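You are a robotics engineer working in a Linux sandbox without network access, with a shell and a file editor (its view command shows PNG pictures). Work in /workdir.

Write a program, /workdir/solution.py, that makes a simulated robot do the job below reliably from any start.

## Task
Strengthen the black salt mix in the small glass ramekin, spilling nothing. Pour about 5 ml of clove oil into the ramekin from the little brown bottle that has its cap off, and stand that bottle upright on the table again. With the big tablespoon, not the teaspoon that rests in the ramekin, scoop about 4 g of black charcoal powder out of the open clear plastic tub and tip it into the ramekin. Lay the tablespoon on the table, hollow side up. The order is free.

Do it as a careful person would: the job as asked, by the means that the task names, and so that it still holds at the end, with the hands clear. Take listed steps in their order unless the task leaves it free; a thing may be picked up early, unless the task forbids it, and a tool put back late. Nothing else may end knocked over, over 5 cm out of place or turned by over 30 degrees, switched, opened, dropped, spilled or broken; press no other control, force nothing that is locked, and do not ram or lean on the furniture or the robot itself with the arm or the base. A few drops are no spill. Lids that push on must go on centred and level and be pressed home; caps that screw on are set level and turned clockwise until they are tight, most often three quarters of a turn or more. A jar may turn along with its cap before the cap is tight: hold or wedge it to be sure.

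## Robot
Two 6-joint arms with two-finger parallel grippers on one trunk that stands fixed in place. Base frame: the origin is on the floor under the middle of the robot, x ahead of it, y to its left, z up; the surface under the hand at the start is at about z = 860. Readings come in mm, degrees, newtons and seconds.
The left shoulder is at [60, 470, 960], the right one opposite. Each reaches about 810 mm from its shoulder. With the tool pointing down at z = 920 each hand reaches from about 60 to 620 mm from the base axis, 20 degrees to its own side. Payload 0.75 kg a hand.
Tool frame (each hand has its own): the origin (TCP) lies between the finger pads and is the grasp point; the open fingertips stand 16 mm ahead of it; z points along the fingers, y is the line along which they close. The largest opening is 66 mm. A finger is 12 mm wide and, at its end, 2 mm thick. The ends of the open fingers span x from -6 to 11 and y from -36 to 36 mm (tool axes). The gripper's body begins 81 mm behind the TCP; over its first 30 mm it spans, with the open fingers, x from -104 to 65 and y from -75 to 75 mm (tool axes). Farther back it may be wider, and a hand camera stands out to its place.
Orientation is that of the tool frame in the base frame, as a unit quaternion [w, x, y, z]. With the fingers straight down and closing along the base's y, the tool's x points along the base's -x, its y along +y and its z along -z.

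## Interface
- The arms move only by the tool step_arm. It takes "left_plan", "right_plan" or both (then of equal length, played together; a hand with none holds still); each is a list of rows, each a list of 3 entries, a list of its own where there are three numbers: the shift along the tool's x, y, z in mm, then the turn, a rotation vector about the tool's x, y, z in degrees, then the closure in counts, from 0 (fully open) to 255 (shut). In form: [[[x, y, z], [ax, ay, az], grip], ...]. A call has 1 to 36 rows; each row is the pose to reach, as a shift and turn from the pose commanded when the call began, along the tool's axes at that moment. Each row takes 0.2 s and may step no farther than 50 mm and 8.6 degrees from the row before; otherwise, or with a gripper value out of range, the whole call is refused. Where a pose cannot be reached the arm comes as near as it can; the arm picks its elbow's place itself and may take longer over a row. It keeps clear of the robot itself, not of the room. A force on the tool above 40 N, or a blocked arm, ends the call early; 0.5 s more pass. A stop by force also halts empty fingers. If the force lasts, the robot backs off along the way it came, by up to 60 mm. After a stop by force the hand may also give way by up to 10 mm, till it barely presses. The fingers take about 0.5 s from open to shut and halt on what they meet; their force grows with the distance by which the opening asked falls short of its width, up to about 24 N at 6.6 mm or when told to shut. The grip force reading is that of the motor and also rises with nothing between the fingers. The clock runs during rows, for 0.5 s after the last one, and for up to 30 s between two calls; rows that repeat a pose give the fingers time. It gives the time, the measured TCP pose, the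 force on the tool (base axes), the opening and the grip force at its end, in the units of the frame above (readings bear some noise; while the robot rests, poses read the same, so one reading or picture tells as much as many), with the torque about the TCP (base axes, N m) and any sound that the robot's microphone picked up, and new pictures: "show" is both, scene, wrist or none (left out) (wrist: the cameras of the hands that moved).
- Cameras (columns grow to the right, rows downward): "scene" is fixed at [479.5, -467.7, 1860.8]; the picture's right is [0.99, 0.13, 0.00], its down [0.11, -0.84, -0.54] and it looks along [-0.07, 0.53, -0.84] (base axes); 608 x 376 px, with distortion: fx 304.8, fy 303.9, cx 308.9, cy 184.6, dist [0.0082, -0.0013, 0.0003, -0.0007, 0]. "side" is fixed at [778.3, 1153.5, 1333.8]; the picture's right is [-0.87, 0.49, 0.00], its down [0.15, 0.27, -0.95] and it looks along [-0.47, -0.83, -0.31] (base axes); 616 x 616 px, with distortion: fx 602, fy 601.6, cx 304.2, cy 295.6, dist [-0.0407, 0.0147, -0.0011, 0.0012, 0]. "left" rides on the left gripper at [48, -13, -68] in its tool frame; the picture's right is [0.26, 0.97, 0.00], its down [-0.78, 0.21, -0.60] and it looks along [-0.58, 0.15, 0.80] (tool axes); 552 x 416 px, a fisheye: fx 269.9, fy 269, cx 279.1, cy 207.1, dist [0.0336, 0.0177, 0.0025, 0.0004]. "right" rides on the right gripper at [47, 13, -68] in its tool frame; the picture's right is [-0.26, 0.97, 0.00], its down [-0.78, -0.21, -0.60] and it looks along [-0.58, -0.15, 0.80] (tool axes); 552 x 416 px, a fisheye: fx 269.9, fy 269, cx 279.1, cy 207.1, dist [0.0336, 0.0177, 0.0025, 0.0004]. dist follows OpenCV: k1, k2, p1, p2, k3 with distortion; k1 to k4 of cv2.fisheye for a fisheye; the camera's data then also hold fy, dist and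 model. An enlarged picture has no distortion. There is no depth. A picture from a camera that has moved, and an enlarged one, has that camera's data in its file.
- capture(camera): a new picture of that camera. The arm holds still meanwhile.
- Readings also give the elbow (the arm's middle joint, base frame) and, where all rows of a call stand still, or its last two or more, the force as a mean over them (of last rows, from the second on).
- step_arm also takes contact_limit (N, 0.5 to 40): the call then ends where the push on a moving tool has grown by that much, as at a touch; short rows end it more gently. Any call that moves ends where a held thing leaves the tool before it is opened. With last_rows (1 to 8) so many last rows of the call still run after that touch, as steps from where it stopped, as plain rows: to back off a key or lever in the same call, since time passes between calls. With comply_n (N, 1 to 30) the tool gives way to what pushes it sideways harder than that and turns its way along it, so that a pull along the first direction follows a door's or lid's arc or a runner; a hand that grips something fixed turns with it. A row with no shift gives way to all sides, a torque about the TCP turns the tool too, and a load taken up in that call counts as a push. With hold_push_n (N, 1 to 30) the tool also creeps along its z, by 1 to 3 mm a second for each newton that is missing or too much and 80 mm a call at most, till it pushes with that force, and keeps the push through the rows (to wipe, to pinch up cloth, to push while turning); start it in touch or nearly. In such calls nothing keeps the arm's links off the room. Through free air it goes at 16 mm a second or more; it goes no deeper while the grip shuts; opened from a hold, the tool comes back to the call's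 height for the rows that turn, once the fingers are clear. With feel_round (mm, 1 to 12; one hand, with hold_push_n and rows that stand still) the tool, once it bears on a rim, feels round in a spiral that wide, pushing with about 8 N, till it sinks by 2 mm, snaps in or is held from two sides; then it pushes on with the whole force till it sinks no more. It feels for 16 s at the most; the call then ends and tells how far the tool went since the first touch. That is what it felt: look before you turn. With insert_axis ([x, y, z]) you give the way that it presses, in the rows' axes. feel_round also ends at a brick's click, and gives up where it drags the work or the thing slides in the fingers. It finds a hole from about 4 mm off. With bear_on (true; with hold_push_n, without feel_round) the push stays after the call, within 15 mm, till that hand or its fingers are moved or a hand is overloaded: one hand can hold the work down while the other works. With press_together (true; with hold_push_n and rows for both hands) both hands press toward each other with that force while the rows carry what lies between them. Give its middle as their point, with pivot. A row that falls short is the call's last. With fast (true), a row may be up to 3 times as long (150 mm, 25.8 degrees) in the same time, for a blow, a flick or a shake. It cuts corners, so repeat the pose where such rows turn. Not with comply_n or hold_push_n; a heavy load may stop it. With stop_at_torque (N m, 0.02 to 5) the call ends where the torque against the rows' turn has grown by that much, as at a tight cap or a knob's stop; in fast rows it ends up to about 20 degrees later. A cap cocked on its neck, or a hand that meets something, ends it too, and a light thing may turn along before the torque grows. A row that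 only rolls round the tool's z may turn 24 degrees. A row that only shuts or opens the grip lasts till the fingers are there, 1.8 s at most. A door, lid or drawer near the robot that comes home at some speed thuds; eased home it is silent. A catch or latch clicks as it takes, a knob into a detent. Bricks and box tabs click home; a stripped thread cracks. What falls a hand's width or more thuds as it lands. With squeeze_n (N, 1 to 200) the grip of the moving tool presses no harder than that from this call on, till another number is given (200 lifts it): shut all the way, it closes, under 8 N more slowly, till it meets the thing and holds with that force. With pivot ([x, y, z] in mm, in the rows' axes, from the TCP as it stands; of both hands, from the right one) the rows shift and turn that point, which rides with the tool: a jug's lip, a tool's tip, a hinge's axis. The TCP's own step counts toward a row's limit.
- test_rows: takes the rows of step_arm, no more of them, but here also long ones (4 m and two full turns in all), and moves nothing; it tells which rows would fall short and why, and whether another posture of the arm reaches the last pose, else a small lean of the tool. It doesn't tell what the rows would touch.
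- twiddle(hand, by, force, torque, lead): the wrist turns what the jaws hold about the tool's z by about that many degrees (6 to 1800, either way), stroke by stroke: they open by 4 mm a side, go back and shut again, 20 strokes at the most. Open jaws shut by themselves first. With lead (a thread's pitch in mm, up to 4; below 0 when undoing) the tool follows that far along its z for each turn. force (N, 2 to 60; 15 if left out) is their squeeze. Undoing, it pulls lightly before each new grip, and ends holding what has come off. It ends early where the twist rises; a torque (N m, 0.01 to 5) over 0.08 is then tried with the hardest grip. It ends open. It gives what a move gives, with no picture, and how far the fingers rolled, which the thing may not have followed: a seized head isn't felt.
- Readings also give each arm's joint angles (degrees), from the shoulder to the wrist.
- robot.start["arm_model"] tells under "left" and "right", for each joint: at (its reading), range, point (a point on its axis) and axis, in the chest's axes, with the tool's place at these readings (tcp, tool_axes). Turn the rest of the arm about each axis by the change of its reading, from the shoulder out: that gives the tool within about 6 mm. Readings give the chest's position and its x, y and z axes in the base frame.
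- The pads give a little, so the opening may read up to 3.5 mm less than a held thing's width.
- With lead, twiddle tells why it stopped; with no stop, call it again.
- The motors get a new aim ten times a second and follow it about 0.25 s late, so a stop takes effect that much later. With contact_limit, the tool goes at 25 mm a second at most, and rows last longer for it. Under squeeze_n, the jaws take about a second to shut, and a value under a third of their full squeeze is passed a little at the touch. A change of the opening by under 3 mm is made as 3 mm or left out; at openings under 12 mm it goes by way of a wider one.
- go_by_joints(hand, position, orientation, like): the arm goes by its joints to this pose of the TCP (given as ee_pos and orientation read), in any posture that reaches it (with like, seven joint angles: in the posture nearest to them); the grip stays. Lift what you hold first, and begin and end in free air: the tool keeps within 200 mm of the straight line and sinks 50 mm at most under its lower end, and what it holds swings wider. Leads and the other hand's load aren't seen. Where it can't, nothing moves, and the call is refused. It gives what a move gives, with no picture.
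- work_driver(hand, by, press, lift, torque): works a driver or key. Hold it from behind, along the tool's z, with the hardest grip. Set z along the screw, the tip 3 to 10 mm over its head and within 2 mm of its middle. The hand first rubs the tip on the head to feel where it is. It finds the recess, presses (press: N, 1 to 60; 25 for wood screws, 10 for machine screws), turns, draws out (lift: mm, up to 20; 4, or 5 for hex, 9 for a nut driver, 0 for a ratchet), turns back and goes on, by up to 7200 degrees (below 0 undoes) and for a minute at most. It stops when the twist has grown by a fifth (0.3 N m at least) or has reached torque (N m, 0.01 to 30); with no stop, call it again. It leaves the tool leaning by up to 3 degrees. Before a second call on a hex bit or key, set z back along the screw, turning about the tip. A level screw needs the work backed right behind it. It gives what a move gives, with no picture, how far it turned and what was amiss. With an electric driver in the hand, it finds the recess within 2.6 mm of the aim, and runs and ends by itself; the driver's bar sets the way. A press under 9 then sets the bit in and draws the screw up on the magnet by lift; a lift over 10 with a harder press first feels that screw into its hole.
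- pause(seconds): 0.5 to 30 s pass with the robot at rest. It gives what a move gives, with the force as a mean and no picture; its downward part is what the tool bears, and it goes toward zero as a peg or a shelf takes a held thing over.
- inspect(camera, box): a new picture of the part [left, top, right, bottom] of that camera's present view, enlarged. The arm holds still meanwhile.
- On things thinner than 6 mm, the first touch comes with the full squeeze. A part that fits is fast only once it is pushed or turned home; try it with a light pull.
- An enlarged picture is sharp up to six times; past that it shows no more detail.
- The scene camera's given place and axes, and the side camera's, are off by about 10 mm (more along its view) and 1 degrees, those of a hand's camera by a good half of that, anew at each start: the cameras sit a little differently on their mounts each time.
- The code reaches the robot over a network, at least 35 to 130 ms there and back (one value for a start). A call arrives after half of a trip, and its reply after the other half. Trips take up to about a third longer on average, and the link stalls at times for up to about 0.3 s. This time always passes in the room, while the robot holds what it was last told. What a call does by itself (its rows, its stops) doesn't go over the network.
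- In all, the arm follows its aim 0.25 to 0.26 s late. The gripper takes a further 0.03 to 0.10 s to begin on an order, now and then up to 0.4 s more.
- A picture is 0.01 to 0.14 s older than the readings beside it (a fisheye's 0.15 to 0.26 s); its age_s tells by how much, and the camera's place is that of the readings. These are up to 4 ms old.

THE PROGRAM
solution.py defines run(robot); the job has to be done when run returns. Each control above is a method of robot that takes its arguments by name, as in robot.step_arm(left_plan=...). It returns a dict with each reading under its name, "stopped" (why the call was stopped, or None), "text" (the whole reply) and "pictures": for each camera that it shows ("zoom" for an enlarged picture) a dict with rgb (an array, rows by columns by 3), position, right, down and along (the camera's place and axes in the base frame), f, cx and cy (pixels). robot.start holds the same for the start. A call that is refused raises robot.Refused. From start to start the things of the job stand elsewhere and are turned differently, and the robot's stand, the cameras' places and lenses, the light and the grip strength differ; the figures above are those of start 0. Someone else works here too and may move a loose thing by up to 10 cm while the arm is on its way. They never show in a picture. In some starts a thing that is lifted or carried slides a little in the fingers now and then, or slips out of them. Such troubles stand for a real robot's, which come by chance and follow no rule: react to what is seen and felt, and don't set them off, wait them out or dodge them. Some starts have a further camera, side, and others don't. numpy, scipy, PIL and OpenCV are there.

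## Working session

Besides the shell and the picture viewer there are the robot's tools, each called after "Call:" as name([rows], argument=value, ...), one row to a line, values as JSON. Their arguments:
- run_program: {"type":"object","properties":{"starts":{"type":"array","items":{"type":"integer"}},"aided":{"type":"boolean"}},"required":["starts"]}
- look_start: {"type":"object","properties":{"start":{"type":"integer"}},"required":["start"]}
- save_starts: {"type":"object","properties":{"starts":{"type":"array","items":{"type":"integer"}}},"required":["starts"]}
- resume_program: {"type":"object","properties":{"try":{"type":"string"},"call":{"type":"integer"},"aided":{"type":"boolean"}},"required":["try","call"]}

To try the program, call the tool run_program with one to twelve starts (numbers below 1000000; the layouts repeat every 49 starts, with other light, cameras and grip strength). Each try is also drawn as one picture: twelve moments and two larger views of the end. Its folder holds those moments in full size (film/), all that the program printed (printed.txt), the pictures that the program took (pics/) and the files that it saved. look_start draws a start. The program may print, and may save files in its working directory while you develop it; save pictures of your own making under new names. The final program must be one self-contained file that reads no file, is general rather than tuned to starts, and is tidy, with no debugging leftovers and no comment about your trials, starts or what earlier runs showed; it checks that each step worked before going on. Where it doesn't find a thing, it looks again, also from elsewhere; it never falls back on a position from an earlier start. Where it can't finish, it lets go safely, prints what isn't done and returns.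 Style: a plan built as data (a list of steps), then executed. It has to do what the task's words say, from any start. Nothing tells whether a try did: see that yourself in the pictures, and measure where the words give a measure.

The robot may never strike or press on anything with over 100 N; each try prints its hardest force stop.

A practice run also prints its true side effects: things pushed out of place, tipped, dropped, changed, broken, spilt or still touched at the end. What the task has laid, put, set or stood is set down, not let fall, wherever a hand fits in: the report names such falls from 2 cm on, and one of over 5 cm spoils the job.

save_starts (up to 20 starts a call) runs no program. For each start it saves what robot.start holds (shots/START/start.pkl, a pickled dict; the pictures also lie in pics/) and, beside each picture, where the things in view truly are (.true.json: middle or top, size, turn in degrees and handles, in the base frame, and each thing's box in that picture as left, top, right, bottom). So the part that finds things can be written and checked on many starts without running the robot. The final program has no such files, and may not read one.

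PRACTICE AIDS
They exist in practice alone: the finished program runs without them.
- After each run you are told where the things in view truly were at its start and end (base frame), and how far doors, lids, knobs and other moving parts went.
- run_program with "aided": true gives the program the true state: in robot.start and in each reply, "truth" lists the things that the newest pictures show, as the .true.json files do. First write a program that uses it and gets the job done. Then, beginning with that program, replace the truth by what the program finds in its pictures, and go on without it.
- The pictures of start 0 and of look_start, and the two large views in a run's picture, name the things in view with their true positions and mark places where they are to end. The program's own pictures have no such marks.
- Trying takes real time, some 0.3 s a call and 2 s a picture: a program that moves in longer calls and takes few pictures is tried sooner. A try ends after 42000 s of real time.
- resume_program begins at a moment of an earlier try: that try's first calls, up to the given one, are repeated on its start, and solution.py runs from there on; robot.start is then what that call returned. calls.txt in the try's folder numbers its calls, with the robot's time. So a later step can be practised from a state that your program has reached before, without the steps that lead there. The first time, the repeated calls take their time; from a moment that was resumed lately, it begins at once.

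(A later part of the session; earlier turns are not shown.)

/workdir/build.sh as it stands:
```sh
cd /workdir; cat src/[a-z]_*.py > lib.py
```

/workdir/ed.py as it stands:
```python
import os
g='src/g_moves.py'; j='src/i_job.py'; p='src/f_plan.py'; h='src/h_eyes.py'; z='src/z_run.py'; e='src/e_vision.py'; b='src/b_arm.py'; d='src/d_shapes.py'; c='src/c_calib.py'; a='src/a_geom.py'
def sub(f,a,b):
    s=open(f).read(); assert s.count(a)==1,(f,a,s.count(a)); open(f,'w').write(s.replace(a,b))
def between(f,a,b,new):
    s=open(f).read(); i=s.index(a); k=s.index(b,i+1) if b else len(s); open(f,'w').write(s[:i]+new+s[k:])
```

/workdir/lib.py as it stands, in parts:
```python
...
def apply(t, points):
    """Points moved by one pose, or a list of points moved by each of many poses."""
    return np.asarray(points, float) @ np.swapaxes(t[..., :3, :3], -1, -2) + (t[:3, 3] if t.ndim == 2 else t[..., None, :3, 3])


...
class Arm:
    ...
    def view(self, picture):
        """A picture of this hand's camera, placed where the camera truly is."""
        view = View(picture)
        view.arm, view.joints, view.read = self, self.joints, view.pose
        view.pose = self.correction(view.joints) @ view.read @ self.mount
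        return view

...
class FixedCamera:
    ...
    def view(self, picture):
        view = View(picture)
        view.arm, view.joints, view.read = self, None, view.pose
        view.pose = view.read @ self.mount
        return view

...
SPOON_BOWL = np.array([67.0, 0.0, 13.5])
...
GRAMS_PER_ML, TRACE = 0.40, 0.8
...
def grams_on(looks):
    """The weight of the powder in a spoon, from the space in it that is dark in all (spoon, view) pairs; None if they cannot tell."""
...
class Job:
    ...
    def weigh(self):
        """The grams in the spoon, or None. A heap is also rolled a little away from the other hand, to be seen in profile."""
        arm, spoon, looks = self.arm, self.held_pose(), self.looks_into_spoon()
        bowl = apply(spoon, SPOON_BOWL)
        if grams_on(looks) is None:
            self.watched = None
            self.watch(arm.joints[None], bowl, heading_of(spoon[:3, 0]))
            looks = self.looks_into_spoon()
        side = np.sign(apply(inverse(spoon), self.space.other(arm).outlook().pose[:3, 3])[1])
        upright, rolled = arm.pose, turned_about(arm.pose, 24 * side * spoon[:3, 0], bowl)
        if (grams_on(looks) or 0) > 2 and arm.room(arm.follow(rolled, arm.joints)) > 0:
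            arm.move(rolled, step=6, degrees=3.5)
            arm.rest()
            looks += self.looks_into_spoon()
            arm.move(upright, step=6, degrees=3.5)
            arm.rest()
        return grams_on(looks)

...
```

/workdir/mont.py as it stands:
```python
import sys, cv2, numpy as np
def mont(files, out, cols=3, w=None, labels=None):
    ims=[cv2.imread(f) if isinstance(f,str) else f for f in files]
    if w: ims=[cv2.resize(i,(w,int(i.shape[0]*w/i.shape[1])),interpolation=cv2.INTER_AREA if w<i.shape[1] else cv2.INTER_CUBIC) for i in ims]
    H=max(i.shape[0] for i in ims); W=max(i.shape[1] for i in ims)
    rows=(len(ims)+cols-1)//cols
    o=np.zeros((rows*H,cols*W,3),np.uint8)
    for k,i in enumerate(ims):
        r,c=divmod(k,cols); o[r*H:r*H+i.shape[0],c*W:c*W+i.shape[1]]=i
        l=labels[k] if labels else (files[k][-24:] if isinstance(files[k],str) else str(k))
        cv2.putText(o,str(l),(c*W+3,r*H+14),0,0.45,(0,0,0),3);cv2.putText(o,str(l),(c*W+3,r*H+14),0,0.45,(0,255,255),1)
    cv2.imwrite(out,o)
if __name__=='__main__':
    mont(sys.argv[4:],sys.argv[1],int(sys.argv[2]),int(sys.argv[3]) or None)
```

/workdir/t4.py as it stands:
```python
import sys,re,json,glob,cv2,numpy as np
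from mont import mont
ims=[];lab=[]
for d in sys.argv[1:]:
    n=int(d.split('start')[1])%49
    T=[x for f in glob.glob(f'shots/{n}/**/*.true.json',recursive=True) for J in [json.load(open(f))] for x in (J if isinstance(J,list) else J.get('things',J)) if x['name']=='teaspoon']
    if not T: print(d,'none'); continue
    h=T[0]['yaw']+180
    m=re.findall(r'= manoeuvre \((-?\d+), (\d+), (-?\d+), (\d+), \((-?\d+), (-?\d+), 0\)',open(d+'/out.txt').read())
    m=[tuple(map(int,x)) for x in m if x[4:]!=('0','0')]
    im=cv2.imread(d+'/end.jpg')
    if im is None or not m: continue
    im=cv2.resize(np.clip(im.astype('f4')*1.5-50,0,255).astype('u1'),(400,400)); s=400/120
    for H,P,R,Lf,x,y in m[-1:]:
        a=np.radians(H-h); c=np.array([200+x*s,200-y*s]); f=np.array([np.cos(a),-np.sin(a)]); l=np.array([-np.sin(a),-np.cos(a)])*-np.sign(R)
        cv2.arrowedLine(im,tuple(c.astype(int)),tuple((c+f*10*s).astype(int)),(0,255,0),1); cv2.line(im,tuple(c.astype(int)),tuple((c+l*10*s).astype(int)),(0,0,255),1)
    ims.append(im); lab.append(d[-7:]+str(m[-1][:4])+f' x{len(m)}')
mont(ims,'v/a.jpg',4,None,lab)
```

```bash
cd /workdir; cat runs/046_start167/out.txt | cut -c1-200 | tail -70; ls runs/046_start167 | tr '\n' ' '; cat harness.py
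```

```text
= missing [] call 343
STEP tip the charcoal into the ramekin call 343 t 449.0
= manoeuvre (30, 25, -125, 8, (10, 13, 0)) call 343
   fit 100 call 348 tub s 0.77 at [475.6 -63.1 860. ] d [-0. -0.  0.] [0. 0. 0.]
   fit 101 call 350 ramekin sl 0.57 at [395.9 105.6 860. ] d [ 0.5 -0.8  0. ] [0. 0. 0.]
   fit 102 call 351 bottle s 0.71 at [374.9 390.  860. ] d [0. 0. 0.] [0. 0. 0.]
= missing [] call 351
   fit 103 call 353 spoon sr 0.47 at [318.4  66.9 995.4] d [0. 0. 0.] [0. 0. 0.]
   fit 104 call 353 spoon sr 0.47 at [317.6  66.2 994.6] d [-0.6 -0.2 -1.1] [-0.8  1.2  0.1]
   grip slant -8.9 u -55 in tool [3.  1.2 6.7] w 10.4
   ease right [ 0.8 -1.1  1.5] F [ 1.3  4.1 -3.3]
   fit 105 call 358 ramekin srl 0.48 at [395.2 106.6 860. ] d [-0.7  1.   0. ] [0. 0. 0.]
   weigh 8 0.95 s
Could not tip the charcoal into the ramekin: some of it stays in the spoon
STEP get clear call 365 t 478.6
   open right 0 {'squeeze_n': 200} 10.4 32.8 [ 269.7   39.3 1026.3]
   open left 46.6 {'squeeze_n': 200} 46.6 0.0 [ 401.5  173.7 1013.6]
   fit 106 call 370 tub s 0.77 at [475.6 -63.1 860. ] d [ 120.4 -195.7  -91.3] [  6.2 -24.4 -30.2]
   fit 107 call 371 ramekin s 0.59 at [395.4 106.4 860. ] d [ 0.2 -0.2  0. ] [0. 0. 0.]
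   fit 108 call 372 bottle s 0.71 at [374.9 390.  860. ] d [ 0. -0.  0.] [0. 0. 0.]
= missing [] call 372
STEP tip the charcoal into the ramekin call 372 t 485.5
= manoeuvre (30, 25, -125, 8, (10, 13, 0)) call 372
   fit 109 call 377 tub s 0.77 at [475.6 -63.1 860. ] d [-0. -0.  0.] [0. 0. 0.]
   fit 110 call 379 ramekin sl 0.56 at [396.1 105.4 860. ] d [ 0.6 -1.   0. ] [0. 0. 0.]
   fit 111 call 380 bottle s 0.71 at [374.9 390.  860. ] d [ 0. -0.  0.] [0. 0. 0.]
= missing [] call 380
   fit 112 call 382 spoon sr 0.47 at [317.9  67.4 997.8] d [0. 0. 0.] [0. 0. 0.]
   fit 113 call 382 spoon sr 0.47 at [317.   66.9 997.1] d [-0.7  0.  -1. ] [-0.6  1.6  0.2]
   grip slant -8.9 u -55 in tool [3.  1.2 6.7] w 10.4
   ease right [-0.8 -0.6 -1.4] F [ 1.   6.9 -3.1]
   fit 114 call 387 ramekin srl 0.49 at [395.3 106.4 860. ] d [-0.7  1.   0. ] [0. 0. 0.]
   weigh 9 0.86 s
Could not tip the charcoal into the ramekin: some of it stays in the spoon
STEP get clear call 394 t 515.0
   open right 0 {'squeeze_n': 200} 10.4 32.9 [ 270.5   38.3 1027.2]
   open left 46.6 {'squeeze_n': 200} 46.6 0.0 [ 402.   173.  1014.3]
   fit 115 call 399 tub s 0.77 at [475.6 -63.1 860. ] d [ 123.  -191.9  -92.4] [  6.6 -24.3 -29.6]
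   fit 116 call 400 ramekin s 0.58 at [395.5 106.3 860. ] d [ 0.2 -0.1  0. ] [0. 0. 0.]
   fit 117 call 401 bottle s 0.71 at [375. 390. 860.] d [0. 0. 0.] [0. 0. 0.]
= missing [] call 401
STEP tip the charcoal into the ramekin call 401 t 521.9
= manoeuvre (30, 25, -125, 8, (10, 13, 0)) call 401
   fit 118 call 406 tub s 0.77 at [475.6 -63.1 860. ] d [-0. -0.  0.] [0. 0. 0.]
   fit 119 call 408 ramekin sl 0.57 at [396.  105.5 860. ] d [ 0.5 -0.9  0. ] [0. 0. 0.]
   fit 120 call 409 bottle s 0.71 at [375. 390. 860.] d [ 0. -0.  0.] [0. 0. 0.]
= missing [] call 409
   fit 121 call 411 spoon sr 0.45 at [317.6  65.6 993.8] d [0. 0. 0.] [0. 0. 0.]
   fit 122 call 411 spoon sr 0.46 at [316.7  64.9 992.9] d [-0.6 -0.1 -1.3] [-0.5  1.8  0.1]
   grip slant -8.9 u -55 in tool [3.  1.2 6.7] w 10.4
   ease right [ 0.3 -0.7 -1.1] F [-1.9 -5.8 -3.8]
   fit 123 call 416 ramekin srl 0.48 at [395.2 106.5 860. ] d [-0.8  1.1  0. ] [0. 0. 0.]
   weigh 10 0.05 s
STEP lay the tablespoon on the table call 423 t 551.6
   fit 124 call 425 spoon sr 0.46 at [317.1  65.9 995.7] d [0. 0. 0.] [0. 0. 0.]
   fit 125 call 425 spoon sr 0.46 at [316.8  64.  996. ] d [-1.2 -1.5 -0.3] [-1.9  0.8 -0.9]
   grip slant -8.9 u -55 in tool [3.  1.2 6.7] w 10.4
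= manoeuvre (array([[   0.95,    0.3 ,    0.  ,  478.32],       [  -0.3 ,    0.95,   -0.  , -315.92],       [  -0.  ,    0.  ,    1.  ,  860.  ],       [   0.  ,    0.  ,    0.  ,    1.  ]]), 54) call
   fit 126 call 430 tub s 0.77 at [475.6 -63.1 860. ] d [0. 0. 0.] [0. 0. 0.]
   fit 127 call 431 ramekin s 0.58 at [395.4 106.4 860. ] d [ 0.2 -0.2  0. ] [0. 0. 0.]
   fit 128 call 432 bottle s 0.71 at [375. 390. 860.] d [0. 0. 0.] [0. 0. 0.]
= missing [] call 432
   ease right [-0.2 -0.3  2.8] F [ 1.1 -1.2 -3.4]
   open right 0 {'squeeze_n': 3.0} 11.2 3.8 [ 442.7 -306.3  962.2]
   open right 28 {'squeeze_n': 200} 28.2 0.1 [ 426.8 -299.5  877.8]
   fit 129 call 442 spoon sr 0.51 at [ 478.9 -310.5  860. ] d [-1.1  5.4  0. ] [0.  0.  2.9]
   fit 130 call 442 spoon sr 0.59 at [ 480.8 -314.5  861. ] d [2.  4.5 1.2] [-0.  -0.2  0.7]
   fit 131 call 442 spoon sr 0.48 at [ 485.4 -308.4  861. ] d [ 4.5  6.5 -1.7] [-0.   1.4  5.4]
STEP clear the hands call 442 t 582.1
Done, with about 3.7 g of charcoal.
calls.txt end.jpg f001_tub.jpg f002_ramekin.jpg f003_bottle.jpg f004_spoon.jpg f005_tub.jpg f006_ramekin.jpg f007_bottle.jpg f008_spoon.jpg f009_bottle.jpg f010_bottle.jpg f011_bottle.jpg f012_bottle.jpg f013_bottle.jpg f014_tub.jpg f015_ramekin.jpg f016_spoon.jpg f017_bottle.jpg f018_bottle.jpg f019_bottle.jpg f020_bottle.jpg f021_bottle.jpg f022_bottle.jpg f023_bottle.jpg f024_bottle.jpg f025_ramekin.jpg f026_bottle.jpg f027_bottle.jpg f028_bottle.jpg f029_bottle.jpg f030_bottle.jpg f031_bottle.jpg f032_bottle.jpg f033_bottle.jpg f034_tub.jpg f035_ramekin.jpg f036_spoon.jpg f037_bottle.jpg f038_bottle.jpg f039_bottle.jpg f040_bottle.jpg f041_bottle.jpg f042_bottle.jpg f043_bottle.jpg f044_bottle.jpg f045_bottle.jpg f046_tub.jpg f047_ramekin.jpg f048_bottle.jpg f049_spoon.jpg f050_spoon.jpg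 f051_spoon.jpg f052_spoon.jpg f053_tub.jpg f054_ramekin.jpg f055_spoon.jpg f056_spoon.jpg f057_spoon.jpg f058_spoon.jpg f059_spoon.jpg f060_spoon.jpg f061_tub.jpg f062_ramekin.jpg f063_spoon.jpg f064_spoon.jpg f065_spoon.jpg f066_spoon.jpg f067_tub.jpg f068_ramekin.jpg f069_spoon.jpg f070_spoon.jpg f071_spoon.jpg f072_spoon.jpg f073_tub.jpg f074_ramekin.jpg f075_bottle.jpg f076_spoon.jpg f077_spoon.jpg f078_ramekin.jpg f079_tub.jpg f080_ramekin.jpg f081_bottle.jpg f082_tub.jpg f083_ramekin.jpg f084_bottle.jpg f085_spoon.jpg f086_spoon.jpg f087_ramekin.jpg f088_tub.jpg f089_ramekin.jpg f090_bottle.jpg f091_tub.jpg f092_ramekin.jpg f093_bottle.jpg f094_spoon.jpg f095_spoon.jpg f096_ramekin.jpg f097_tub.jpg f098_ramekin.jpg f099_bottle.jpg f100_tub.jpg f101_ramekin.jpg f102_bottle.jpg f103_spoon.jpg f104_spoon.jpg f105_ramekin.jpg f106_tub.jpg f107_ramekin.jpg f108_bottle.jpg f109_tub.jpg f110_ramekin.jpg f111_bottle.jpg f112_spoon.jpg f113_spoon.jpg f114_ramekin.jpg f115_tub.jpg f116_ramekin.jpg f117_bottle.jpg f118_tub.jpg f119_ramekin.jpg f120_bottle.jpg f121_spoon.jpg f122_spoon.jpg f123_ramekin.jpg f124_spoon.jpg f125_spoon.jpg f126_tub.jpg f127_ramekin.jpg f128_bottle.jpg f129_spoon.jpg f130_spoon.jpg f131_spoon.jpg film film.png fits.pkl log.pkl out.txt pics printed.txt solution.py w01.jpg w01.pkl w02.jpg w02.pkl w03.jpg w03.pkl w04.jpg w04.pkl w05.jpg w05.pkl w06.jpg w06.pkl w07.jpg w07.pkl w08.jpg w08.pkl w09.jpg w09.pkl w10.jpg w10.pkl """runs lib.run with logging; overlays of every fit go to f###_name.jpg"""
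from dev import *
import lib, time, traceback
N=[0]; ROB=[None]; SAVE=[True]
def nm(shape): return [k for k,v in SHAPES.items() if v is shape][0]
FITS=['fits.pkl']
def pack(v): return dict({k:x for k,x in v.__dict__.items() if k!='arm'},side=v.arm.side,free=v.free.astype(np.float16))
def unpack(d):
    v=View.__new__(View); v.__dict__.update(d); return v
def load_fits(f):
    with open(f,'rb') as f:
        while True:
            try: r=list(pickle.load(f))
            except EOFError: return
            r[2]=[unpack(d) for d in r[2]]; yield r
_fit=lib.fit_shape; LAST=[None]
def fit(views,shape,guess,*a,**k):
    if k.get('reaches')!=(3.0,) and LAST[0] is None and shape is not TEASPOON: LAST[0]=(guess,a,k)
    return _fit(views,shape,guess,*a,**k)
lib.fit_shape=fit
_agr=lib.agreement
def agr(views,name,p):
    s=_agr(views,name,p); N[0]+=1; guess,a,k=LAST[0] or (p,(),{}); LAST[0]=None; E=inverse(guess)@p
    print('   fit',N[0],'call',ROB[0].n,name,''.join(v.arm.side[0] for v in views),'%.2f'%s,'at',p[:3,3].round(1),'d',E[:3,3].round(1),turn_vector(E[:3,:3]).round(1))
    if SAVE[0] and views:
        with open(FITS[0],'ab') as f: pickle.dump((N[0],name,[pack(v) for v in views],guess,a,k,p,s),f)
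        ims=[draw(v,(SHAPES[name],p)) for v in views]; cv2.imwrite('f%03d_%s.jpg'%(N[0],name),np.hstack([cv2.resize(i,(i.shape[1]*400//i.shape[0],400)) for i in ims]))
    return s
lib.agreement=agr
def trace(cls,name,show=False):
    f=getattr(cls,name)
    def g(self,*a,**k):
        if not show: print('>',name,[x for x in a if isinstance(x,(str,bool,list)) and len(str(x))<80],'call',ROB[0].n)
        try: r=f(self,*a,**k)
        except Trouble as e: print('!',name,e); raise
        if show: print('=',name,(r[0] if name=='manoeuvre' else r).__repr__().replace('\n','')[:200],'call',ROB[0].n)
        return r
    setattr(cls,name,g)
for n in('survey','search'): trace(Eyes,n)
trace(Eyes,'missing',True); trace(Calibration,'fit',True); trace(Workspace,'manoeuvre',True)
View.__repr__=lambda s:'v'
_cand=Plan.candidates
def cand(p,name):
    r=_cand(p,name); print('   cand',name,[(*c[:2,3].astype(int).tolist(),round(float(s),2)) for c,s in r[:6]]); return r
Plan.candidates=cand
_ease=Arm.ease
def ease(a,t): _ease(a,t); print('   ease',a.side,(a.pose-t)[:3,3].round(1),'F',a.reading('wrist_force'))
Arm.ease=ease
_open=Arm.open_to
def op(a,w,**k): _open(a,w,**k); print('   open',a.side,w,k,a.reading('width'),a.reading('gripper_force'),a.pose[:3,3].round(1))
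Arm.open_to=op
_att=lib.attempt
def att(job,name,action):
    print('STEP',name,'call',ROB[0].n,'t',job.arms[0].link.reply['time']); return _att(job,name,action)
lib.attempt=att
class Tee:
    def __init__(s): s.f=open('out.txt','w',1); s.o=sys.stdout; s.b=''
    def write(s,t):
        s.f.write(t); s.b+=t
        while '\n' in s.b:
            l,s.b=s.b.split('\n',1)
            if l[:1] not in ' >=!' and not l.startswith('STEP'): s.o.write(l+'\n')
    def flush(s): pass
def begin(robot):
    ROB[0]=Rec(robot); sys.stdout=Tee(); return ROB[0]
class End(BaseException): pass
class Replay:
    class Refused(Exception): pass
    def __init__(s,d): s.log=load_log(d); s.start=s.log[0][2]; s.n=0; ROB[0]=s
    def __getattr__(s,name):
        def f(**k):
            s.n+=1
            if s.n>=len(s.log) or s.log[s.n][0]!=name: raise End(s.n)
            return s.log[s.n][2]
        return f
_sg=Job.set_grip
def sg(j,p):
    _sg(j,p)
    if j.held=='spoon': q=pinch_of(j.grip); print('   grip slant %.1f'%slant_of(j.grip),'u %.0f'%q[0],'in tool',apply(inverse(j.grip),q).round(1),'w',j.arm.reading('width'))
Job.set_grip=sg
_go=lib.grams_on; WN=[0]; WL=[None]
def go_(looks):
    g=_go(looks); views=[v for _,v in looks]; spoon=[s for s,_ in looks]
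    if WL[0]==list(map(id,views)): return g
    WL[:]=[list(map(id,views)),views]; WN[0]+=1; print('   weigh',WN[0],g and round(g,2),''.join(v.arm.side[0] for v in views))
    if SAVE[0] and views:
        pickle.dump((spoon,[pack(v) for v in views],g),open('w%02d.pkl'%WN[0],'wb'))
        cv2.imwrite('w%02d.jpg'%WN[0],np.hstack([cv2.resize(v.rgb[...,::-1],(v.width*300//v.height,300)) for v in views]))
    return g
lib.grams_on=go_
```

```bash
cd /workdir; grep -h weigh runs/046_start167/out.txt; for d in runs/046*; do echo $d $(grep weigh $d/out.txt | awk '{print $3 $4}'); done; python mont.py v/a.jpg 5 300 runs/046_start167/w0[5-9].jpg; sed -n 212,290p src/e_vision.py
```

```text
   weigh 1 2.94 sl
   weigh 2 2.53 slsl
   weigh 3 4.55 sl
   weigh 4 3.67 slsl
   weigh 5 0.9 s
   weigh 6 0.94 s
   weigh 7 0.89 s
   weigh 8 0.95 s
   weigh 9 0.86 s
   weigh 10 0.05 s
runs/046_start147 5.08sl 4.4slsl None 0.0sl
runs/046_start149 4.63sl 3.91slsl 0.0sl
runs/046_start151 5.59sl 4.84slsl 0.0sl 3.86sl 3.57slsl 0.0sl
runs/046_start153 5.01l 4.03ll None 0.0l
runs/046_start155 6.26l 5.39ll 0.05l 3.25l 2.8ll 4.29l 3.72ll 0.0l
runs/046_start157 4.08sl 3.12slsl 5.73sl 4.56slsl 0.0sl 4.47sl 3.64slsl 0.23s
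runs/046_start159 5.04sl 4.13slsl 0.0sl
runs/046_start161 4.81sl 3.35slsl 5.06sl 3.81slsl 0.57s
runs/046_start163 3.28sl 2.73slsl 4.57sl 3.49slsl 5.37sl 4.04slsl 0.0sl
runs/046_start165 3.29sl 2.78slsl 4.82sl 3.56slsl 0.0s
runs/046_start167 2.94sl 2.53slsl 4.55sl 3.67slsl 0.9s 0.94s 0.89s 0.95s 0.86s 0.05s
runs/046_start182 4.98sl 3.46slsl 4.67sl 3.1slsl 5.39sl 3.89slsl Nones 0.0sl
    return ((points[..., None, :2] - corners) * inward).sum(-1).min(-1)


SHAPES = {"teaspoon": TEASPOON, "tub": TUB_RING, "ramekin": RAMEKIN, "bottle": BOTTLE, "spoon": SPOON}
BOWL_GRID = np.stack(np.meshgrid(np.arange(45.0, 104), np.arange(-24, 25), np.arange(1, 34), indexing="ij"), -1)
GRAMS_PER_ML, TRACE = 0.40, 0.8


def agreement(views, name, place):
    """How well the views show a thing there, each being allowed to be off by a millimetre or two."""
    shares = [fit_shape([view], SHAPES[name], place, [0, 0, 0.3, 1.2, 1.2, 1.2], reaches=(3.0,))[1] for view in views]
    return float(np.mean([share for share in shares if share] or 0.0))


def on_table(place):
    return place[2, 3] < TABLE + 10


def fit_near(views, name, guess, spread, about=None):
    for _ in range(3):
        place, _ = fit_shape(views, SHAPES[name], guess, spread, about, (9.0, 3.0))
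        if gap(place, guess)[0] < 3:
            break
        guess = place
    return place, agreement(views, name, place)


def fit_thing(views, name, guess):
    """The place of a thing near a guess and how sure that is; a spoon that stands in the tub is partly hidden."""
    if name != "spoon":
        return fit_near(views, name, guess, [0, 0, 0, 4, 4, 0])
    if not on_table(guess):
        place, support = fit_near(views, name, guess, [6, 3, 3, 4, 3, 3])
        return place, support / 0.75
    flat, spread = placed(*apply(guess, 10 * UP)[:2], heading_of(guess[:3, 0])), [0, 0, 2.4, 4, 4, 0]
    place, support = fit_near(views, name, guess, spread, flat)
    others = [fit_near(views, name, flat @ lie, spread, flat) for lie in SPOON_LIES if support < 0.52 and gap(flat @ lie, guess)[1] > 5]
    return max([fit for fit in others if fit[1] > support + 0.05], key=lambda fit: fit[1], default=(place, support))


def dark_parts(view, spoon):
    """The pixels that may show powder: the very dark ones, and the greyer ones that no edge parts from them; None in too dim a picture."""
    rgb = cv2.GaussianBlur(view.rgb, (0, 0), 1.0)
    red = rgb[..., 0].astype(np.float32)
    # Before a dark background the camera brightens the powder too; the bare steel at the bowl's heel then sets the limit.
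    heel = np.median(sample(red, view.sees(apply(spoon, BOWL_GRID[1:11, 16:33, 13]))[0]))
    limit = max(0.46 * np.percentile(red, 90), heel - 80)
    seeds = np.where((red > 1.25 * limit) | (red - rgb[..., 2] > 0.45 * limit), 2, red < 0.68 * limit)
    return (cv2.watershed(rgb, seeds.astype(np.int32)) == 1).astype(np.float32) if limit > 75 else None


def grams_on(looks):
    """The weight of the powder in a spoon, from the space in it that is dark in all (spoon, view) pairs; None if they cannot tell."""
    along, across, height = np.moveaxis(BOWL_GRID, -1, 0)
    half_width, top, depth = (np.interp(along, SPOON_PROFILE[:, 0], column) for column in SPOON_PROFILE.T[1:])
    heap = (np.abs(across) < half_width + 2) & (height > top - (depth - 1.5) * np.clip(1 - (across / half_width) ** 2, 0, 1) ** 0.7)
    shown = np.zeros_like(heap)
    for spoon, view in looks:
        about = pose(view.pose[:3, :3], apply(spoon, SPOON_BOWL))
        spoon, support = max((fit_shape([view], SPOON, spoon, [0, 0, 1, far, far, 0], about, (2.5 * far, 2.5)) for far in (2.5, 6)),
                             key=lambda fit: fit[1])
        ahead, _, above = unit(apply(inverse(spoon), view.pose[:3, 3]) - SPOON_BOWL)
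        dark = dark_parts(view, spoon)
        if support > 0.3 and above > 0.15 and dark is not None:
            pixels, seen = view.sees(apply(spoon, BOWL_GRID).reshape(len(heap), -1, 3))
            heap &= ((sample(dark, pixels) > 0.5) | ~seen).reshape(heap.shape)
            # From the handle's side the heap's mirror image makes it look larger.
            shown |= seen.reshape(heap.shape) & (ahead > -0.3)
    patches, _ = ndimage.label(ndimage.binary_opening(heap[..., 15]))
    foot = np.isin(patches, patches[along[..., 0] > 84]) & (patches > 0)
    heap &= height <= 16.5 + ndimage.distance_transform_edt(foot)[..., None]
    grams = GRAMS_PER_ML * heap[ndimage.binary_dilation(foot, iterations=3)].sum() / 1000
    return grams if grams < TRACE or shown[19:54, 4:-4, 13].mean() > 0.85 else None
```

View /workdir/v/a.jpg

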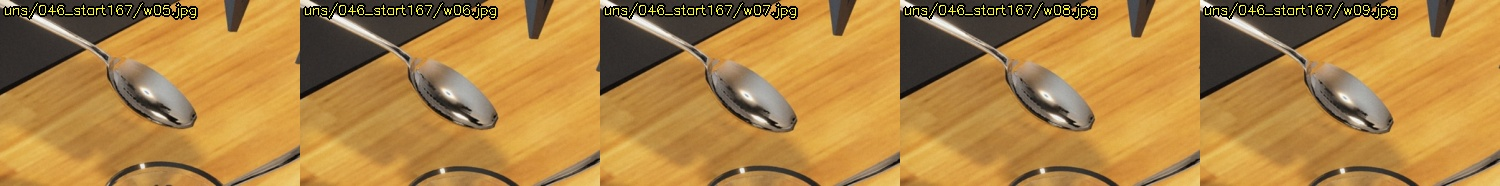

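```bash
cd /workdir; cat src/h_eyes.py src/g_moves.py
```

```text
# ---------------------------------------------------------------- looking

THINGS = ("tub", "ramekin", "bottle", "spoon")
ENOUGH_SUPPORT, SOME_SUPPORT = 0.41, 0.3
REACH = 800.0
PARK = (270, 470, 280, 0, 90, 0)
LOOKOUTS = [(340, 230, 280, 12, 92, 0), (300, 400, 290, 10, 98, 0), (430, 300, 260, 45, 95, 0), (400, 190, 270, -35, 100, 0)]


def parked(arm):
    return arm.solve(survey_pose(arm, *PARK))


class Eyes:
    """Keeps the workspace's knowledge of the things up to date."""

    def __init__(self, robot, space):
        self.space, self.arms = space, space.arms
        self.scene = FixedCamera(robot, "scene")
        self.tops, self.unused = None, []

    def uncover(self, view, postures=None):
        parts = [arm.balls(arm.joints if postures is None else postures[k]) for k, arm in enumerate(self.arms)]
        view.cover(*(np.concatenate(group) for group in zip(*parts)))
        return view

    def go(self, arm, lookout):
        goal = arm.solve(survey_pose(arm, *lookout))
        if np.abs(goal - arm.joints).max() > 3:
            way = self.space.route(arm, goal)
            if not way:
                raise Trouble(f"the {arm.side} arm has no free way")
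            arm.play(way)
            arm.rest()

    def overview(self):
        wide = self.scene.look()
        return [wide] + [enlarge(wide, np.array([470, y, TABLE]), 200) for y in (-180, 180)]

    def survey(self):
        """Looks at the table from many sides, to calibrate the arms and cameras and to learn what stands on it."""
        for arm in self.arms:
            self.go(arm, PARK)
        views = self.overview()
        postures = [[arm.joints for arm in self.arms]] * len(views)
        for mover in self.arms:
            for lookout in SURVEY:
                self.go(mover, lookout)
                views.append(mover.look())
                postures.append([arm.joints for arm in self.arms])
            self.go(mover, PARK)
        miss, fitting = Calibration(self.arms, self.scene).fit(views[1:])
        if miss > 1.0 or min(sum(view.arm is arm for view in fitting) for arm in self.arms) < 5:
            raise Trouble("the cameras do not agree on the table")
        views[0].pose = self.scene.outlook().pose
        self.unused = [self.uncover(view, posture) for view, posture in zip(views, postures)]
        plan = Plan(self.unused)
        self.space.corners = plan.table()
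        self.tops = plan.heights(self.space.corners)

    def close_ups(self, name, place, cameras=None):
        """New pictures of a thing by all the cameras that see enough of its place."""
        points = apply(place, np.vstack(SHAPES[name]))
        views = []
        for camera in cameras or [self.scene, *self.arms]:
            outlook = self.uncover(camera.outlook())
            seen = points[outlook.sees(points)[1]]
            if len(seen) > 0.45 * len(points):
                middle = (seen.min(0) + seen.max(0)) / 2
                radius = np.linalg.norm(seen - middle, axis=1).max() + 18
                near = np.linalg.norm(middle - outlook.pose[:3, 3]) < 1.8 * radius
                views.append(self.uncover(camera.look() if near else enlarge(outlook, middle, radius)))
        return views

    def zooms(self, middle, radius, cameras=None):
        outlooks = [self.uncover(camera.outlook()) for camera in cameras or [self.scene, *self.arms]]
        return [self.uncover(enlarge(outlook, middle, radius)) for outlook in outlooks if outlook.sees(middle)[1]]

    def note(self, name, place):
        places = self.space.places
        if name == "ramekin" and "teaspoon" in places:
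            places["teaspoon"] = pose(places["teaspoon"][:3, :3], place[:3, 3])
        places[name] = place

    def stayed(self, name, cameras=None):
        """Whether a thing is still about where it was, which is then noted more exactly; None if no camera sees its place."""
        guess = self.space.places[name]
        views = self.close_ups(name, guess, cameras)
        if not views:
            return None
        place, support = fit_thing(views, name, guess)
        if support > ENOUGH_SUPPORT:
            self.note(name, place)
        return support > (ENOUGH_SUPPORT if max(gap(place, guess)) > 5 else SOME_SUPPORT)

    def missing(self, name):
        """Looks at one thing with all cameras and at the others with the scene's; returns those that are not where they were."""
        return [thing for thing in THINGS
                if thing in self.space.places and self.stayed(thing, None if thing == name else [self.scene]) is False]

    def identify(self, plan, name, sought):
        """The best of the places that look like the thing and that no other thing takes up, or None."""
        others = [posts_of(thing, place) for thing, place in self.space.places.items() if thing in THINGS and thing not in sought]
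        found = []
        for guess, score in plan.candidates(name):
            near = min(np.linalg.norm((guess[:3, 3] - arm.kin.shoulder)[:2]) for arm in self.arms) < REACH
            if near and all(post_distance(guess[:3, 3], posts) > 0 for posts in others):
                middle = guess[:3, 3] + 20 * UP
                wide = sorted((view for view, _ in plan.views if view.sees(middle)[1]),
                              key=lambda view: np.linalg.norm(view.pose[:3, 3] - middle) / view.focal[0])
                place, support = fit_thing(self.close_ups(name, guess) or wide[:2], name, guess)
                found.append((support > ENOUGH_SUPPORT, support + score / 2, place))
                if len(found) == 5 or (found[-1][0] and found[-1][1] > 0.77):
                    break
        good, _, place = max(found, key=lambda item: item[:2], default=(False, 0, None))
        return place if good else None

    def find_teaspoon(self, plan):
        middle = self.space.places["ramekin"][:3, 3]
        views = self.zooms(middle + 45 * UP, 115) or [view for view, _ in plan.views]
        headings = Plan(views).handle_headings(middle, TEASPOON_PROFILE[3:, :3] * [0.96, 0, 1])
        place, _ = max((fit_shape(views, TEASPOON, placed(*middle[:2], heading), [0, 1, 3, 2, 2, 0]) for heading in headings),
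                       key=lambda fit: fit[1])
        self.space.places["teaspoon"] = placed(*middle[:2], heading_of(apply(place, [80, 0, 50]) - middle))

    def spoon_in_tub(self):
        """The pose of the tablespoon if it stands in the tub, or None."""
        tub = self.space.places["tub"]
        views = self.zooms(apply(tub, [0, 0, TUB_HEIGHT]), 130)
        headings = Plan(views).handle_headings(tub[:3, 3], apply(leaning(np.eye(4), 0), SPOON_KEEL[2:7])) if len(views) > 1 else ()
        place, support = max((fit_thing(views, "spoon", leaning(tub, heading)) for heading in headings),
                             key=lambda fit: fit[1], default=(None, 0))
        return place if support > ENOUGH_SUPPORT else None

    def search(self, names):
        """Finds things anew, looking from one place after another with the hands that are empty."""
        names, free = list(names), [arm for arm in self.arms if not len(arm.load)]
        views, self.unused = self.unused, []
        for lookout in [None] + LOOKOUTS:
            for arm in free if lookout else ():
                room = self.space.clearance(arm, [arm.solve(survey_pose(arm, *lookout))])[0]
                self.go(arm, lookout if room > AMPLE_CLEARANCE else PARK)
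            views += [self.uncover(view) for view in self.overview() + [arm.look() for arm in free]]
            plan = Plan(views, self.space.corners)
            for name in list(names):
                place = self.identify(plan, name, names)
                if place is None and name == "spoon" and "tub" in self.space.places:
                    place = self.spoon_in_tub()
                if place is not None:
                    self.note(name, place)
                    names.remove(name)
                    if name == "ramekin":
                        self.find_teaspoon(plan)
            if not names:
                return self.note_clutter(plan)
            views = [view for view in views if lookout and view.arm is not self.scene]
        raise Trouble("not to be found: " + ", ".join(names))

    def note_clutter(self, plan):
        """Keeps as obstacles what still hides the table and is none of the things of the job."""
        known = np.vstack([posts_of(name, place) for name, place in self.space.places.items()])
        blobs, count = ndimage.label((self.tops > 0) & (post_distance(ROOM_GRID, known) > 45))
        self.tops *= np.r_[0, ndimage.mean(plan.bare(), blobs, np.arange(count) + 1) < 0.55][blobs]
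        keep = (self.tops > ndimage.minimum_filter(self.tops, 3)) | (np.indices(self.tops.shape) % 2 == 0).all(0)
        keep &= (self.tops > 0) & (ROOM_GRID[..., 0] < 900)
        self.space.clutter = np.c_[ROOM_GRID[keep][:, :2], np.full(keep.sum(), 14.0), ndimage.maximum_filter(self.tops, 5)[keep]]


# ---------------------------------------------------------------- the poses of the job

LIP = np.array([7.7, 0.0, BOTTLE_HEIGHT])
BOTTLE_GRIP_HEIGHT, BOTTLE_NECK = 20.0, 54.0
POUR_TILT = 93.7
OIL_SPOT = np.array([-14.0, 4.0, 0.0])

HANDLE_GRIP = -30.0
PINCH = np.array([9.4, 0.0, 6.7])
SPOON_KEEL = np.array([(x, 0, top - depth) for x, _, top, depth in SPOON_PROFILE])
HANDLE_LINE = np.linspace((-75, 0, 0.5), (5, 0, 14.2), 81)
SLANT, CARRY_PITCH = -10.0, 25.0
TUB_MOUTH, SCATTER = 41.5, 18.0

# Where powder may fall, each spot with a cost; in the ramekin it belongs on the salt beside the teaspoon.
TUB_SPOTS = [(0.0, (0, 0, 0))]
SALT_SPOTS = [(cost, (x, side * y, 0)) for cost, x, y in ((0.0, 10, 13), (0.2, 4, 16), (0.7, -8, 13)) for side in (-1, 1)]
SALT_SPOTS += [(1.5, (-10, 0, 0))]

# Angles between the fingers and a spoon taken from the table, each with a cost: the smaller, the less of its handle they hold.
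FIRST_SLANTS = {54: 0.0, 42: 0.1, 33: 0.3, 25: 0.7, 19: 1.8, 13: 3.5, 7: 6.0}


def backed(tool, distance):
    return tool @ pose(None, [0, 0, -distance])


def held_over(name, axes, point, spot, height):
    """A carried thing with one of its points plumb over a spot and its lowest part at a height."""
    place = pose(axes, spot - axes @ point)
    return shifted(place, (height - lowest(place, BALLS[name])) * UP)


def from_behind(tool):
    return [backed(tool, distance) for distance in (65, 40, 20, 0)]


def bottle_grip(place, heading, pitch):
    return pose(tool_axes(heading, pitch), place[:3, 3] + BOTTLE_GRIP_HEIGHT * UP)


def bottle_grasps(place):
    return [(how[1] / 16, how, from_behind(bottle_grip(place, *how))) for how in itertools.product(range(0, 360, 3), (40, 48, 56, 64))]


def tilt_of(place):
    return np.degrees(np.arccos(min(place[2, 2], 1.0)))


def pouring(teaspoon, heading, side, twist, lift, tilt):
    """The bottle tilted towards a heading, so that the oil falls on the salt that covers the teaspoon's tip."""
    axes = spin(2, heading) @ spin(1, tilt) @ spin(2, twist)
    spot = apply(teaspoon, OIL_SPOT * [1, side, 1]) - (3 + lift / 8) * level(heading)
    return held_over("bottle", axes, spin(2, -twist) @ LIP, spot, RAMEKIN_HEIGHT + lift)


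def pours(teaspoon, grip):
    """Ways to pour, all with the hand above the lip."""
    return [(how[3] / 12 + abs(how[2]) / 300 + how[1] * level(how[0]) @ teaspoon[:3, 1] / 4, how,
             [pouring(teaspoon, *how, tilt) @ grip for tilt in (0, 30, 55, 75, 90, 102)])
            for how in itertools.product(range(0, 360, 10), (-1, 1), (-55, -28, 0, 28, 55), (9, 18, 30, 42))]


def handle_grip(pitch):
    """The tool in the axes of the lying spoon, its fingertips just over the table on both sides of the handle."""
    axes = tool_axes(0, pitch)
    return pose(axes, [HANDLE_GRIP, 0, 0.5] - axes @ [7 if pitch < 90 else -3, 0, 16])


def middle_grip(slant):
    """The tool in the spoon's axes, with the handle well inside the fingers' width."""
    axes = tool_axes(0, slant)
    return pose(axes, [-52, 0, 4.4] - axes @ [1.6, 0, 9.5])


def slant_of(grip):
    return angle(-grip[2, 2], grip[0, 2])


def pinch_of(grip):
    """The point of the handle that the fingers bear on."""
    return HANDLE_LINE[np.argmin(np.linalg.norm(HANDLE_LINE - apply(grip, PINCH), axis=1))]


def swung(grip, slant):
    """The grip after the spoon has swung between the fingers until they are at this angle to it."""
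    return turned_about(grip, [0, slant - slant_of(grip), 0], pinch_of(grip))


def propped(grip, slant, rise):
    """The tool at this angle to a spoon whose bowl rests on the table and whose handle is raised by some degrees."""
    lifted = turned_about(np.eye(4), [0, rise, 0], SPOON_BOWL)
    return shifted(lifted, -apply(lifted, SPOON_KEEL)[:, 2].min() * UP) @ swung(grip, slant)


def straightening(pitch, slant, rise):
    """The tool as it lifts the handle, so that the loosely held spoon swings nearer into line with the fingers."""
    return [propped(handle_grip(pitch), pitch + share * (slant - pitch), share * rise) for share in np.linspace(0, 1, 7)[1:]]


def from_above(tool):
    return [shifted(tool, height * UP) for height in (45, 20, 0)]


def spoon_grasps(place, slant=None):
    """Ways to take the spoon from the table and bring it to a slant, or else to lift it as it lies."""
    hows = [(pitch, min(pitch, slant or pitch), rise) for pitch in range(42, 139, 12) for rise in ((15, 27, 40) if slant else (0,))]
    ways = [from_above(handle_grip(how[0])) + straightening(*how) for how in hows]
    lift = TRAVEL_HEIGHT if slant else 0
    return [(abs(how[0] - (slant or 78)) / 100 + how[2] / 100, how, place @ np.array(way + [shifted(way[-1], lift * UP)]))
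            for how, way in zip(hows, ways)]


def dragging(place, pitch, lean, shift):
    """The tool as it comes down with open fingers on both sides of the lying spoon's neck and moves it over the table."""
    axes = spin(0, lean) @ tool_axes(0, pitch)
    tool = place @ pose(axes, [15, 0, 5 + abs(lean) / 10] - axes @ [2, 0, 16])
    return from_above(tool) + [shifted(tool, shift)]


def laying(grip, pitch):
    """The tool as it sets the bowl on the table and lowers the handle."""
    slant = slant_of(grip)
    swing = max(pitch - slant, 0)
    tools = [propped(grip, slant + share * swing, (1 - share) * min(swing, 40)) for share in np.linspace(0, 1, 5)]
    return from_above(tools[0]) + tools[1:]


def dipped(tub, heading, out, height, least=CARRY_PITCH, margin=5.0):
    """The spoon with its tip that far out from the tub's middle, as flat as the near rim lets it lie."""
    run, rise = out + TUB_MOUTH, TUB_HEIGHT - height
    far = np.hypot(run, rise)
    below = SPOON_TIP[2] - np.interp(SPOON_TIP[0] - far, SPOON_KEEL[:, 0], SPOON_KEEL[:, 2])
    axes = spin(2, heading) @ spin(1, max(angle(rise, run) + angle(below + margin, far), least))
    return pose(axes, tub[:3, 3] + out * level(heading) + height * UP - axes @ SPOON_TIP)


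def leaning(tub, heading, height=18):
    """The spoon as it stands in the tub by itself."""
    return dipped(tub, heading, 32, height, margin=0)


def tub_grasps(place):
    return [((slant - SLANT) / 30, slant, from_above(place @ middle_grip(slant))) for slant in (SLANT, 10, 35, 60, 85)]


def scooping(tub, heading, bite):
    """The spoon from over the tub down into the powder, by the bite on to the far wall, up along it and out."""
    floor, entry = 8 + max(8 - bite, 0), 33 - max(bite, 8)
    stops = [(22, 115), (16, 88, 36), (entry - 10, 58, 44), (entry - 14, 36), (entry, floor), (33, floor),
             (33, floor + 14), (31, 48), (28, 68), (25, 90), (22, 115)]
    return [dipped(tub, heading, *stop) for stop in stops]


def scoops(tub, grip):
    return [((27 - bite) / 12, (heading, bite), [place @ grip for place in scooping(tub, heading, bite)])
            for heading in range(-150, 151, 6) for bite in (9, 15, 21, 27)]


def resting(tub, heading, height):
    return scooping(tub, heading, 0)[:6:-1] + [leaning(tub, heading, height)]


def rests(tub, grip):
    """Ways to stand the spoon in the tub so that it can be taken again for a scoop."""
    return [(cost / 2 + height / 30, (heading, height), [place @ grip for place in resting(tub, heading, height)] + tools[5::-1])
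            for cost, (heading, _), tools in scoops(tub, middle_grip(SLANT)) for height in (17, 26)]


def tipping(vessel, rim, heading, pitch, roll, lift, spot):
    """The spoon turned step by step until its load has slid off over a spot in a vessel."""
    edge = SPOON_TIP + [-abs(roll) / 8, -roll / 10, abs(roll) / 15]
    return [held_over("spoon", spin(2, heading) @ spin(1, CARRY_PITCH + share * (pitch - CARRY_PITCH)) @ spin(0, share * roll),
                      edge, apply(vessel, spot), rim + lift) for share in np.linspace(0, 1, 7)]


def tips(vessel, rim, spots, grip):
    """Ways to tip the spoon over one of the (cost, spot) choices; the powder scatters along the spoon, and must miss the rim."""
    ends = [(pitch, side * roll) for pitch, roll in ((25, 125), (45, 115), (65, 105)) for side in (-1, 1)] + [(100, 0)]
    ways = []
    for heading, (pitch, roll), lift in itertools.product(range(-150, 151, 10), ends, (8, 18)):
        tools = np.array(tipping(vessel, rim, heading, pitch, roll, lift, np.zeros(3))) @ grip
        for cost, spot in spots:
            aside = vessel[:3, :3] @ spot
            if max(np.linalg.norm(aside + along * level(heading)) for along in (-SCATTER, SCATTER)) < 30:
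                ways.append((cost + lift / 12 + pitch / 80, (heading, pitch, roll, lift, spot), pose(None, aside) @ tools))
    return ways
```

```bash
cd /workdir; cat > e13.py <<'E'
from ed import *
sub(j,"""        bowl = apply(spoon, SPOON_BOWL)
        if grams_on(looks) is None:
""","""        bowl, grams = apply(spoon, SPOON_BOWL), grams_on(looks)
        if grams is None or (grams > TRACE and all(view.arm is self.eyes.scene for _, view in looks)):
""")
E
python e13.py; sh build.sh; grep -n -A8 "def weigh" lib.py; grep -v "^   fit" runs/046_start182/out.txt | cut -c1-170 | sed -n '/take the tablespoon/,/get a better hold/p' | head -60; python t4.py runs/046* | tail -14
```

```text
1753:    def weigh(self):
1754-        """The grams in the spoon, or None. A heap is also rolled a little away from the other hand, to be seen in profile."""
1755-        arm, spoon, looks = self.arm, self.held_pose(), self.looks_into_spoon()
1756-        bowl, grams = apply(spoon, SPOON_BOWL), grams_on(looks)
1757-        if grams is None or (grams > TRACE and all(view.arm is self.eyes.scene for _, view in looks)):
1758-            self.watched = None
1759-            self.watch(arm.joints[None], bowl, heading_of(spoon[:3, 0]))
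1760-            looks = self.looks_into_spoon()
1761-        side = np.sign(apply(inverse(spoon), self.space.other(arm).outlook().pose[:3, 3])[1])
STEP take the tablespoon call 144 t 191.9
   open right 32 {} 32.0 0.1 [ 269.3 -466.  1140.4]
= manoeuvre (114, 114, 0) call 147
= missing [] call 154
   ease right [ 0.9 -1.3  2.2] F [16.1 15.   4.1]
Could not take the tablespoon: the spoon is not where it should be
STEP get clear call 157 t 210.6
   open right 32.0 {'squeeze_n': 200} 32.0 0.0 [ 560.7 -112.9  923.1]
   open left 45.5 {'squeeze_n': 200} 45.5 0.1 [ 269.5  468.5 1143.3]
= missing ['spoon'] call 167
STEP find the things call 167 t 221.5
> search [['spoon']] call 167
   cand spoon [(562, -39, 0.76), (271, 3, 0.38), (592, -522, 0.32), (421, -12, 0.31), (271, 60, 0.3), (532, -528, 0.28)]
STEP draw the tablespoon within reach call 174 t 221.5
   open right 20 {} 20.0 0.0 [ 269.6 -468.  1138.2]
= manoeuvre (105, -45, array([-15.63, -88.63,   0.  ])) call 175
= missing [] call 182
   ease right [ 1.5 -3.7 -5. ] F [4.8 5.9 0. ]
   ease right [-0.2 -0.5 -1. ] F [0.4 1.6 0.3]
   ease right [ 2.6 -2.6 -1.7] F [-10.2  -8.2  -2.4]
Could not draw the tablespoon within reach: the spoon is not where it should be
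STEP get clear call 193 t 247.6
   open right 30 {'squeeze_n': 200} 30.0 0.1 [ 526.3 -142.8  976. ]
   open left 45.5 {'squeeze_n': 200} 45.5 0.1 [ 269.5  468.5 1143.4]
= missing ['spoon'] call 201
STEP find the things call 201 t 257.3
> search [['spoon']] call 201
   cand spoon [(532, -132, 0.61), (271, 3, 0.38), (271, 60, 0.3), (532, -528, 0.3), (274, -84, 0.25), (589, -483, 0.25)]
STEP take the tablespoon call 207 t 257.3
   open right 32 {} 33.0 0.1 [ 268.4 -467.9 1138.7]
= manoeuvre (66, 42, 15) call 208
= missing [] call 215
   ease right [-0.1  0.3  0.7] F [-11.5  -4.3  -4.7]
   ease right [ 0.6 -0.8  5.6] F [-1.2  1.3 -1.9]
   open right 0 {'squeeze_n': 200} 8.8 24.0 [ 545.5 -151.4  881.7]
   open right 0 {} 8.8 24.5 [ 545.6 -151.3  881.8]
   grip slant 65.5 u -36 in tool [10.1  0.2 10.9] w 8.8
   open right 0 {'squeeze_n': 1.5} 9.5 3.0 [ 545.7 -151.4  882. ]
   open right 0 {'squeeze_n': 200} 9.0 23.9 [ 540.5 -161.3  901.6]
   grip slant 42.0 u -38 in tool [11.7  0.2  9.6] w 9.0
   grip slant 44.2 u -37 in tool [11.9  0.3 10. ] w 9.0
STEP get a better hold of the tablespoon call 230 t 287.3
```

```bash
cd /workdir; cat t4.py; python mont.py v/b.jpg 6 260 runs/046*/end.jpg
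```

```text
import sys,re,json,glob,cv2,numpy as np
from mont import mont
ims=[];lab=[]
for d in sys.argv[1:]:
    n=int(d.split('start')[1])%49
    T=[x for f in glob.glob(f'shots/{n}/**/*.true.json',recursive=True) for J in [json.load(open(f))] for x in (J if isinstance(J,list) else J.get('things',J)) if x['name']=='teaspoon']
    if not T: print(d,'none'); continue
    h=T[0]['yaw']+180
    m=re.findall(r'= manoeuvre \((-?\d+), (\d+), (-?\d+), (\d+), \((-?\d+), (-?\d+), 0\)',open(d+'/out.txt').read())
    m=[tuple(map(int,x)) for x in m if x[4:]!=('0','0')]
    im=cv2.imread(d+'/end.jpg')
    if im is None or not m: continue
    im=cv2.resize(np.clip(im.astype('f4')*1.5-50,0,255).astype('u1'),(400,400)); s=400/120
    for H,P,R,Lf,x,y in m[-1:]:
        a=np.radians(H-h); c=np.array([200+x*s,200-y*s]); f=np.array([np.cos(a),-np.sin(a)]); l=np.array([-np.sin(a),-np.cos(a)])*-np.sign(R)
        cv2.arrowedLine(im,tuple(c.astype(int)),tuple((c+f*10*s).astype(int)),(0,255,0),1); cv2.line(im,tuple(c.astype(int)),tuple((c+l*10*s).astype(int)),(0,0,255),1)
    ims.append(im); lab.append(d[-7:]+str(m[-1][:4])+f' x{len(m)}')
mont(ims,'v/a.jpg',4,None,lab)
```

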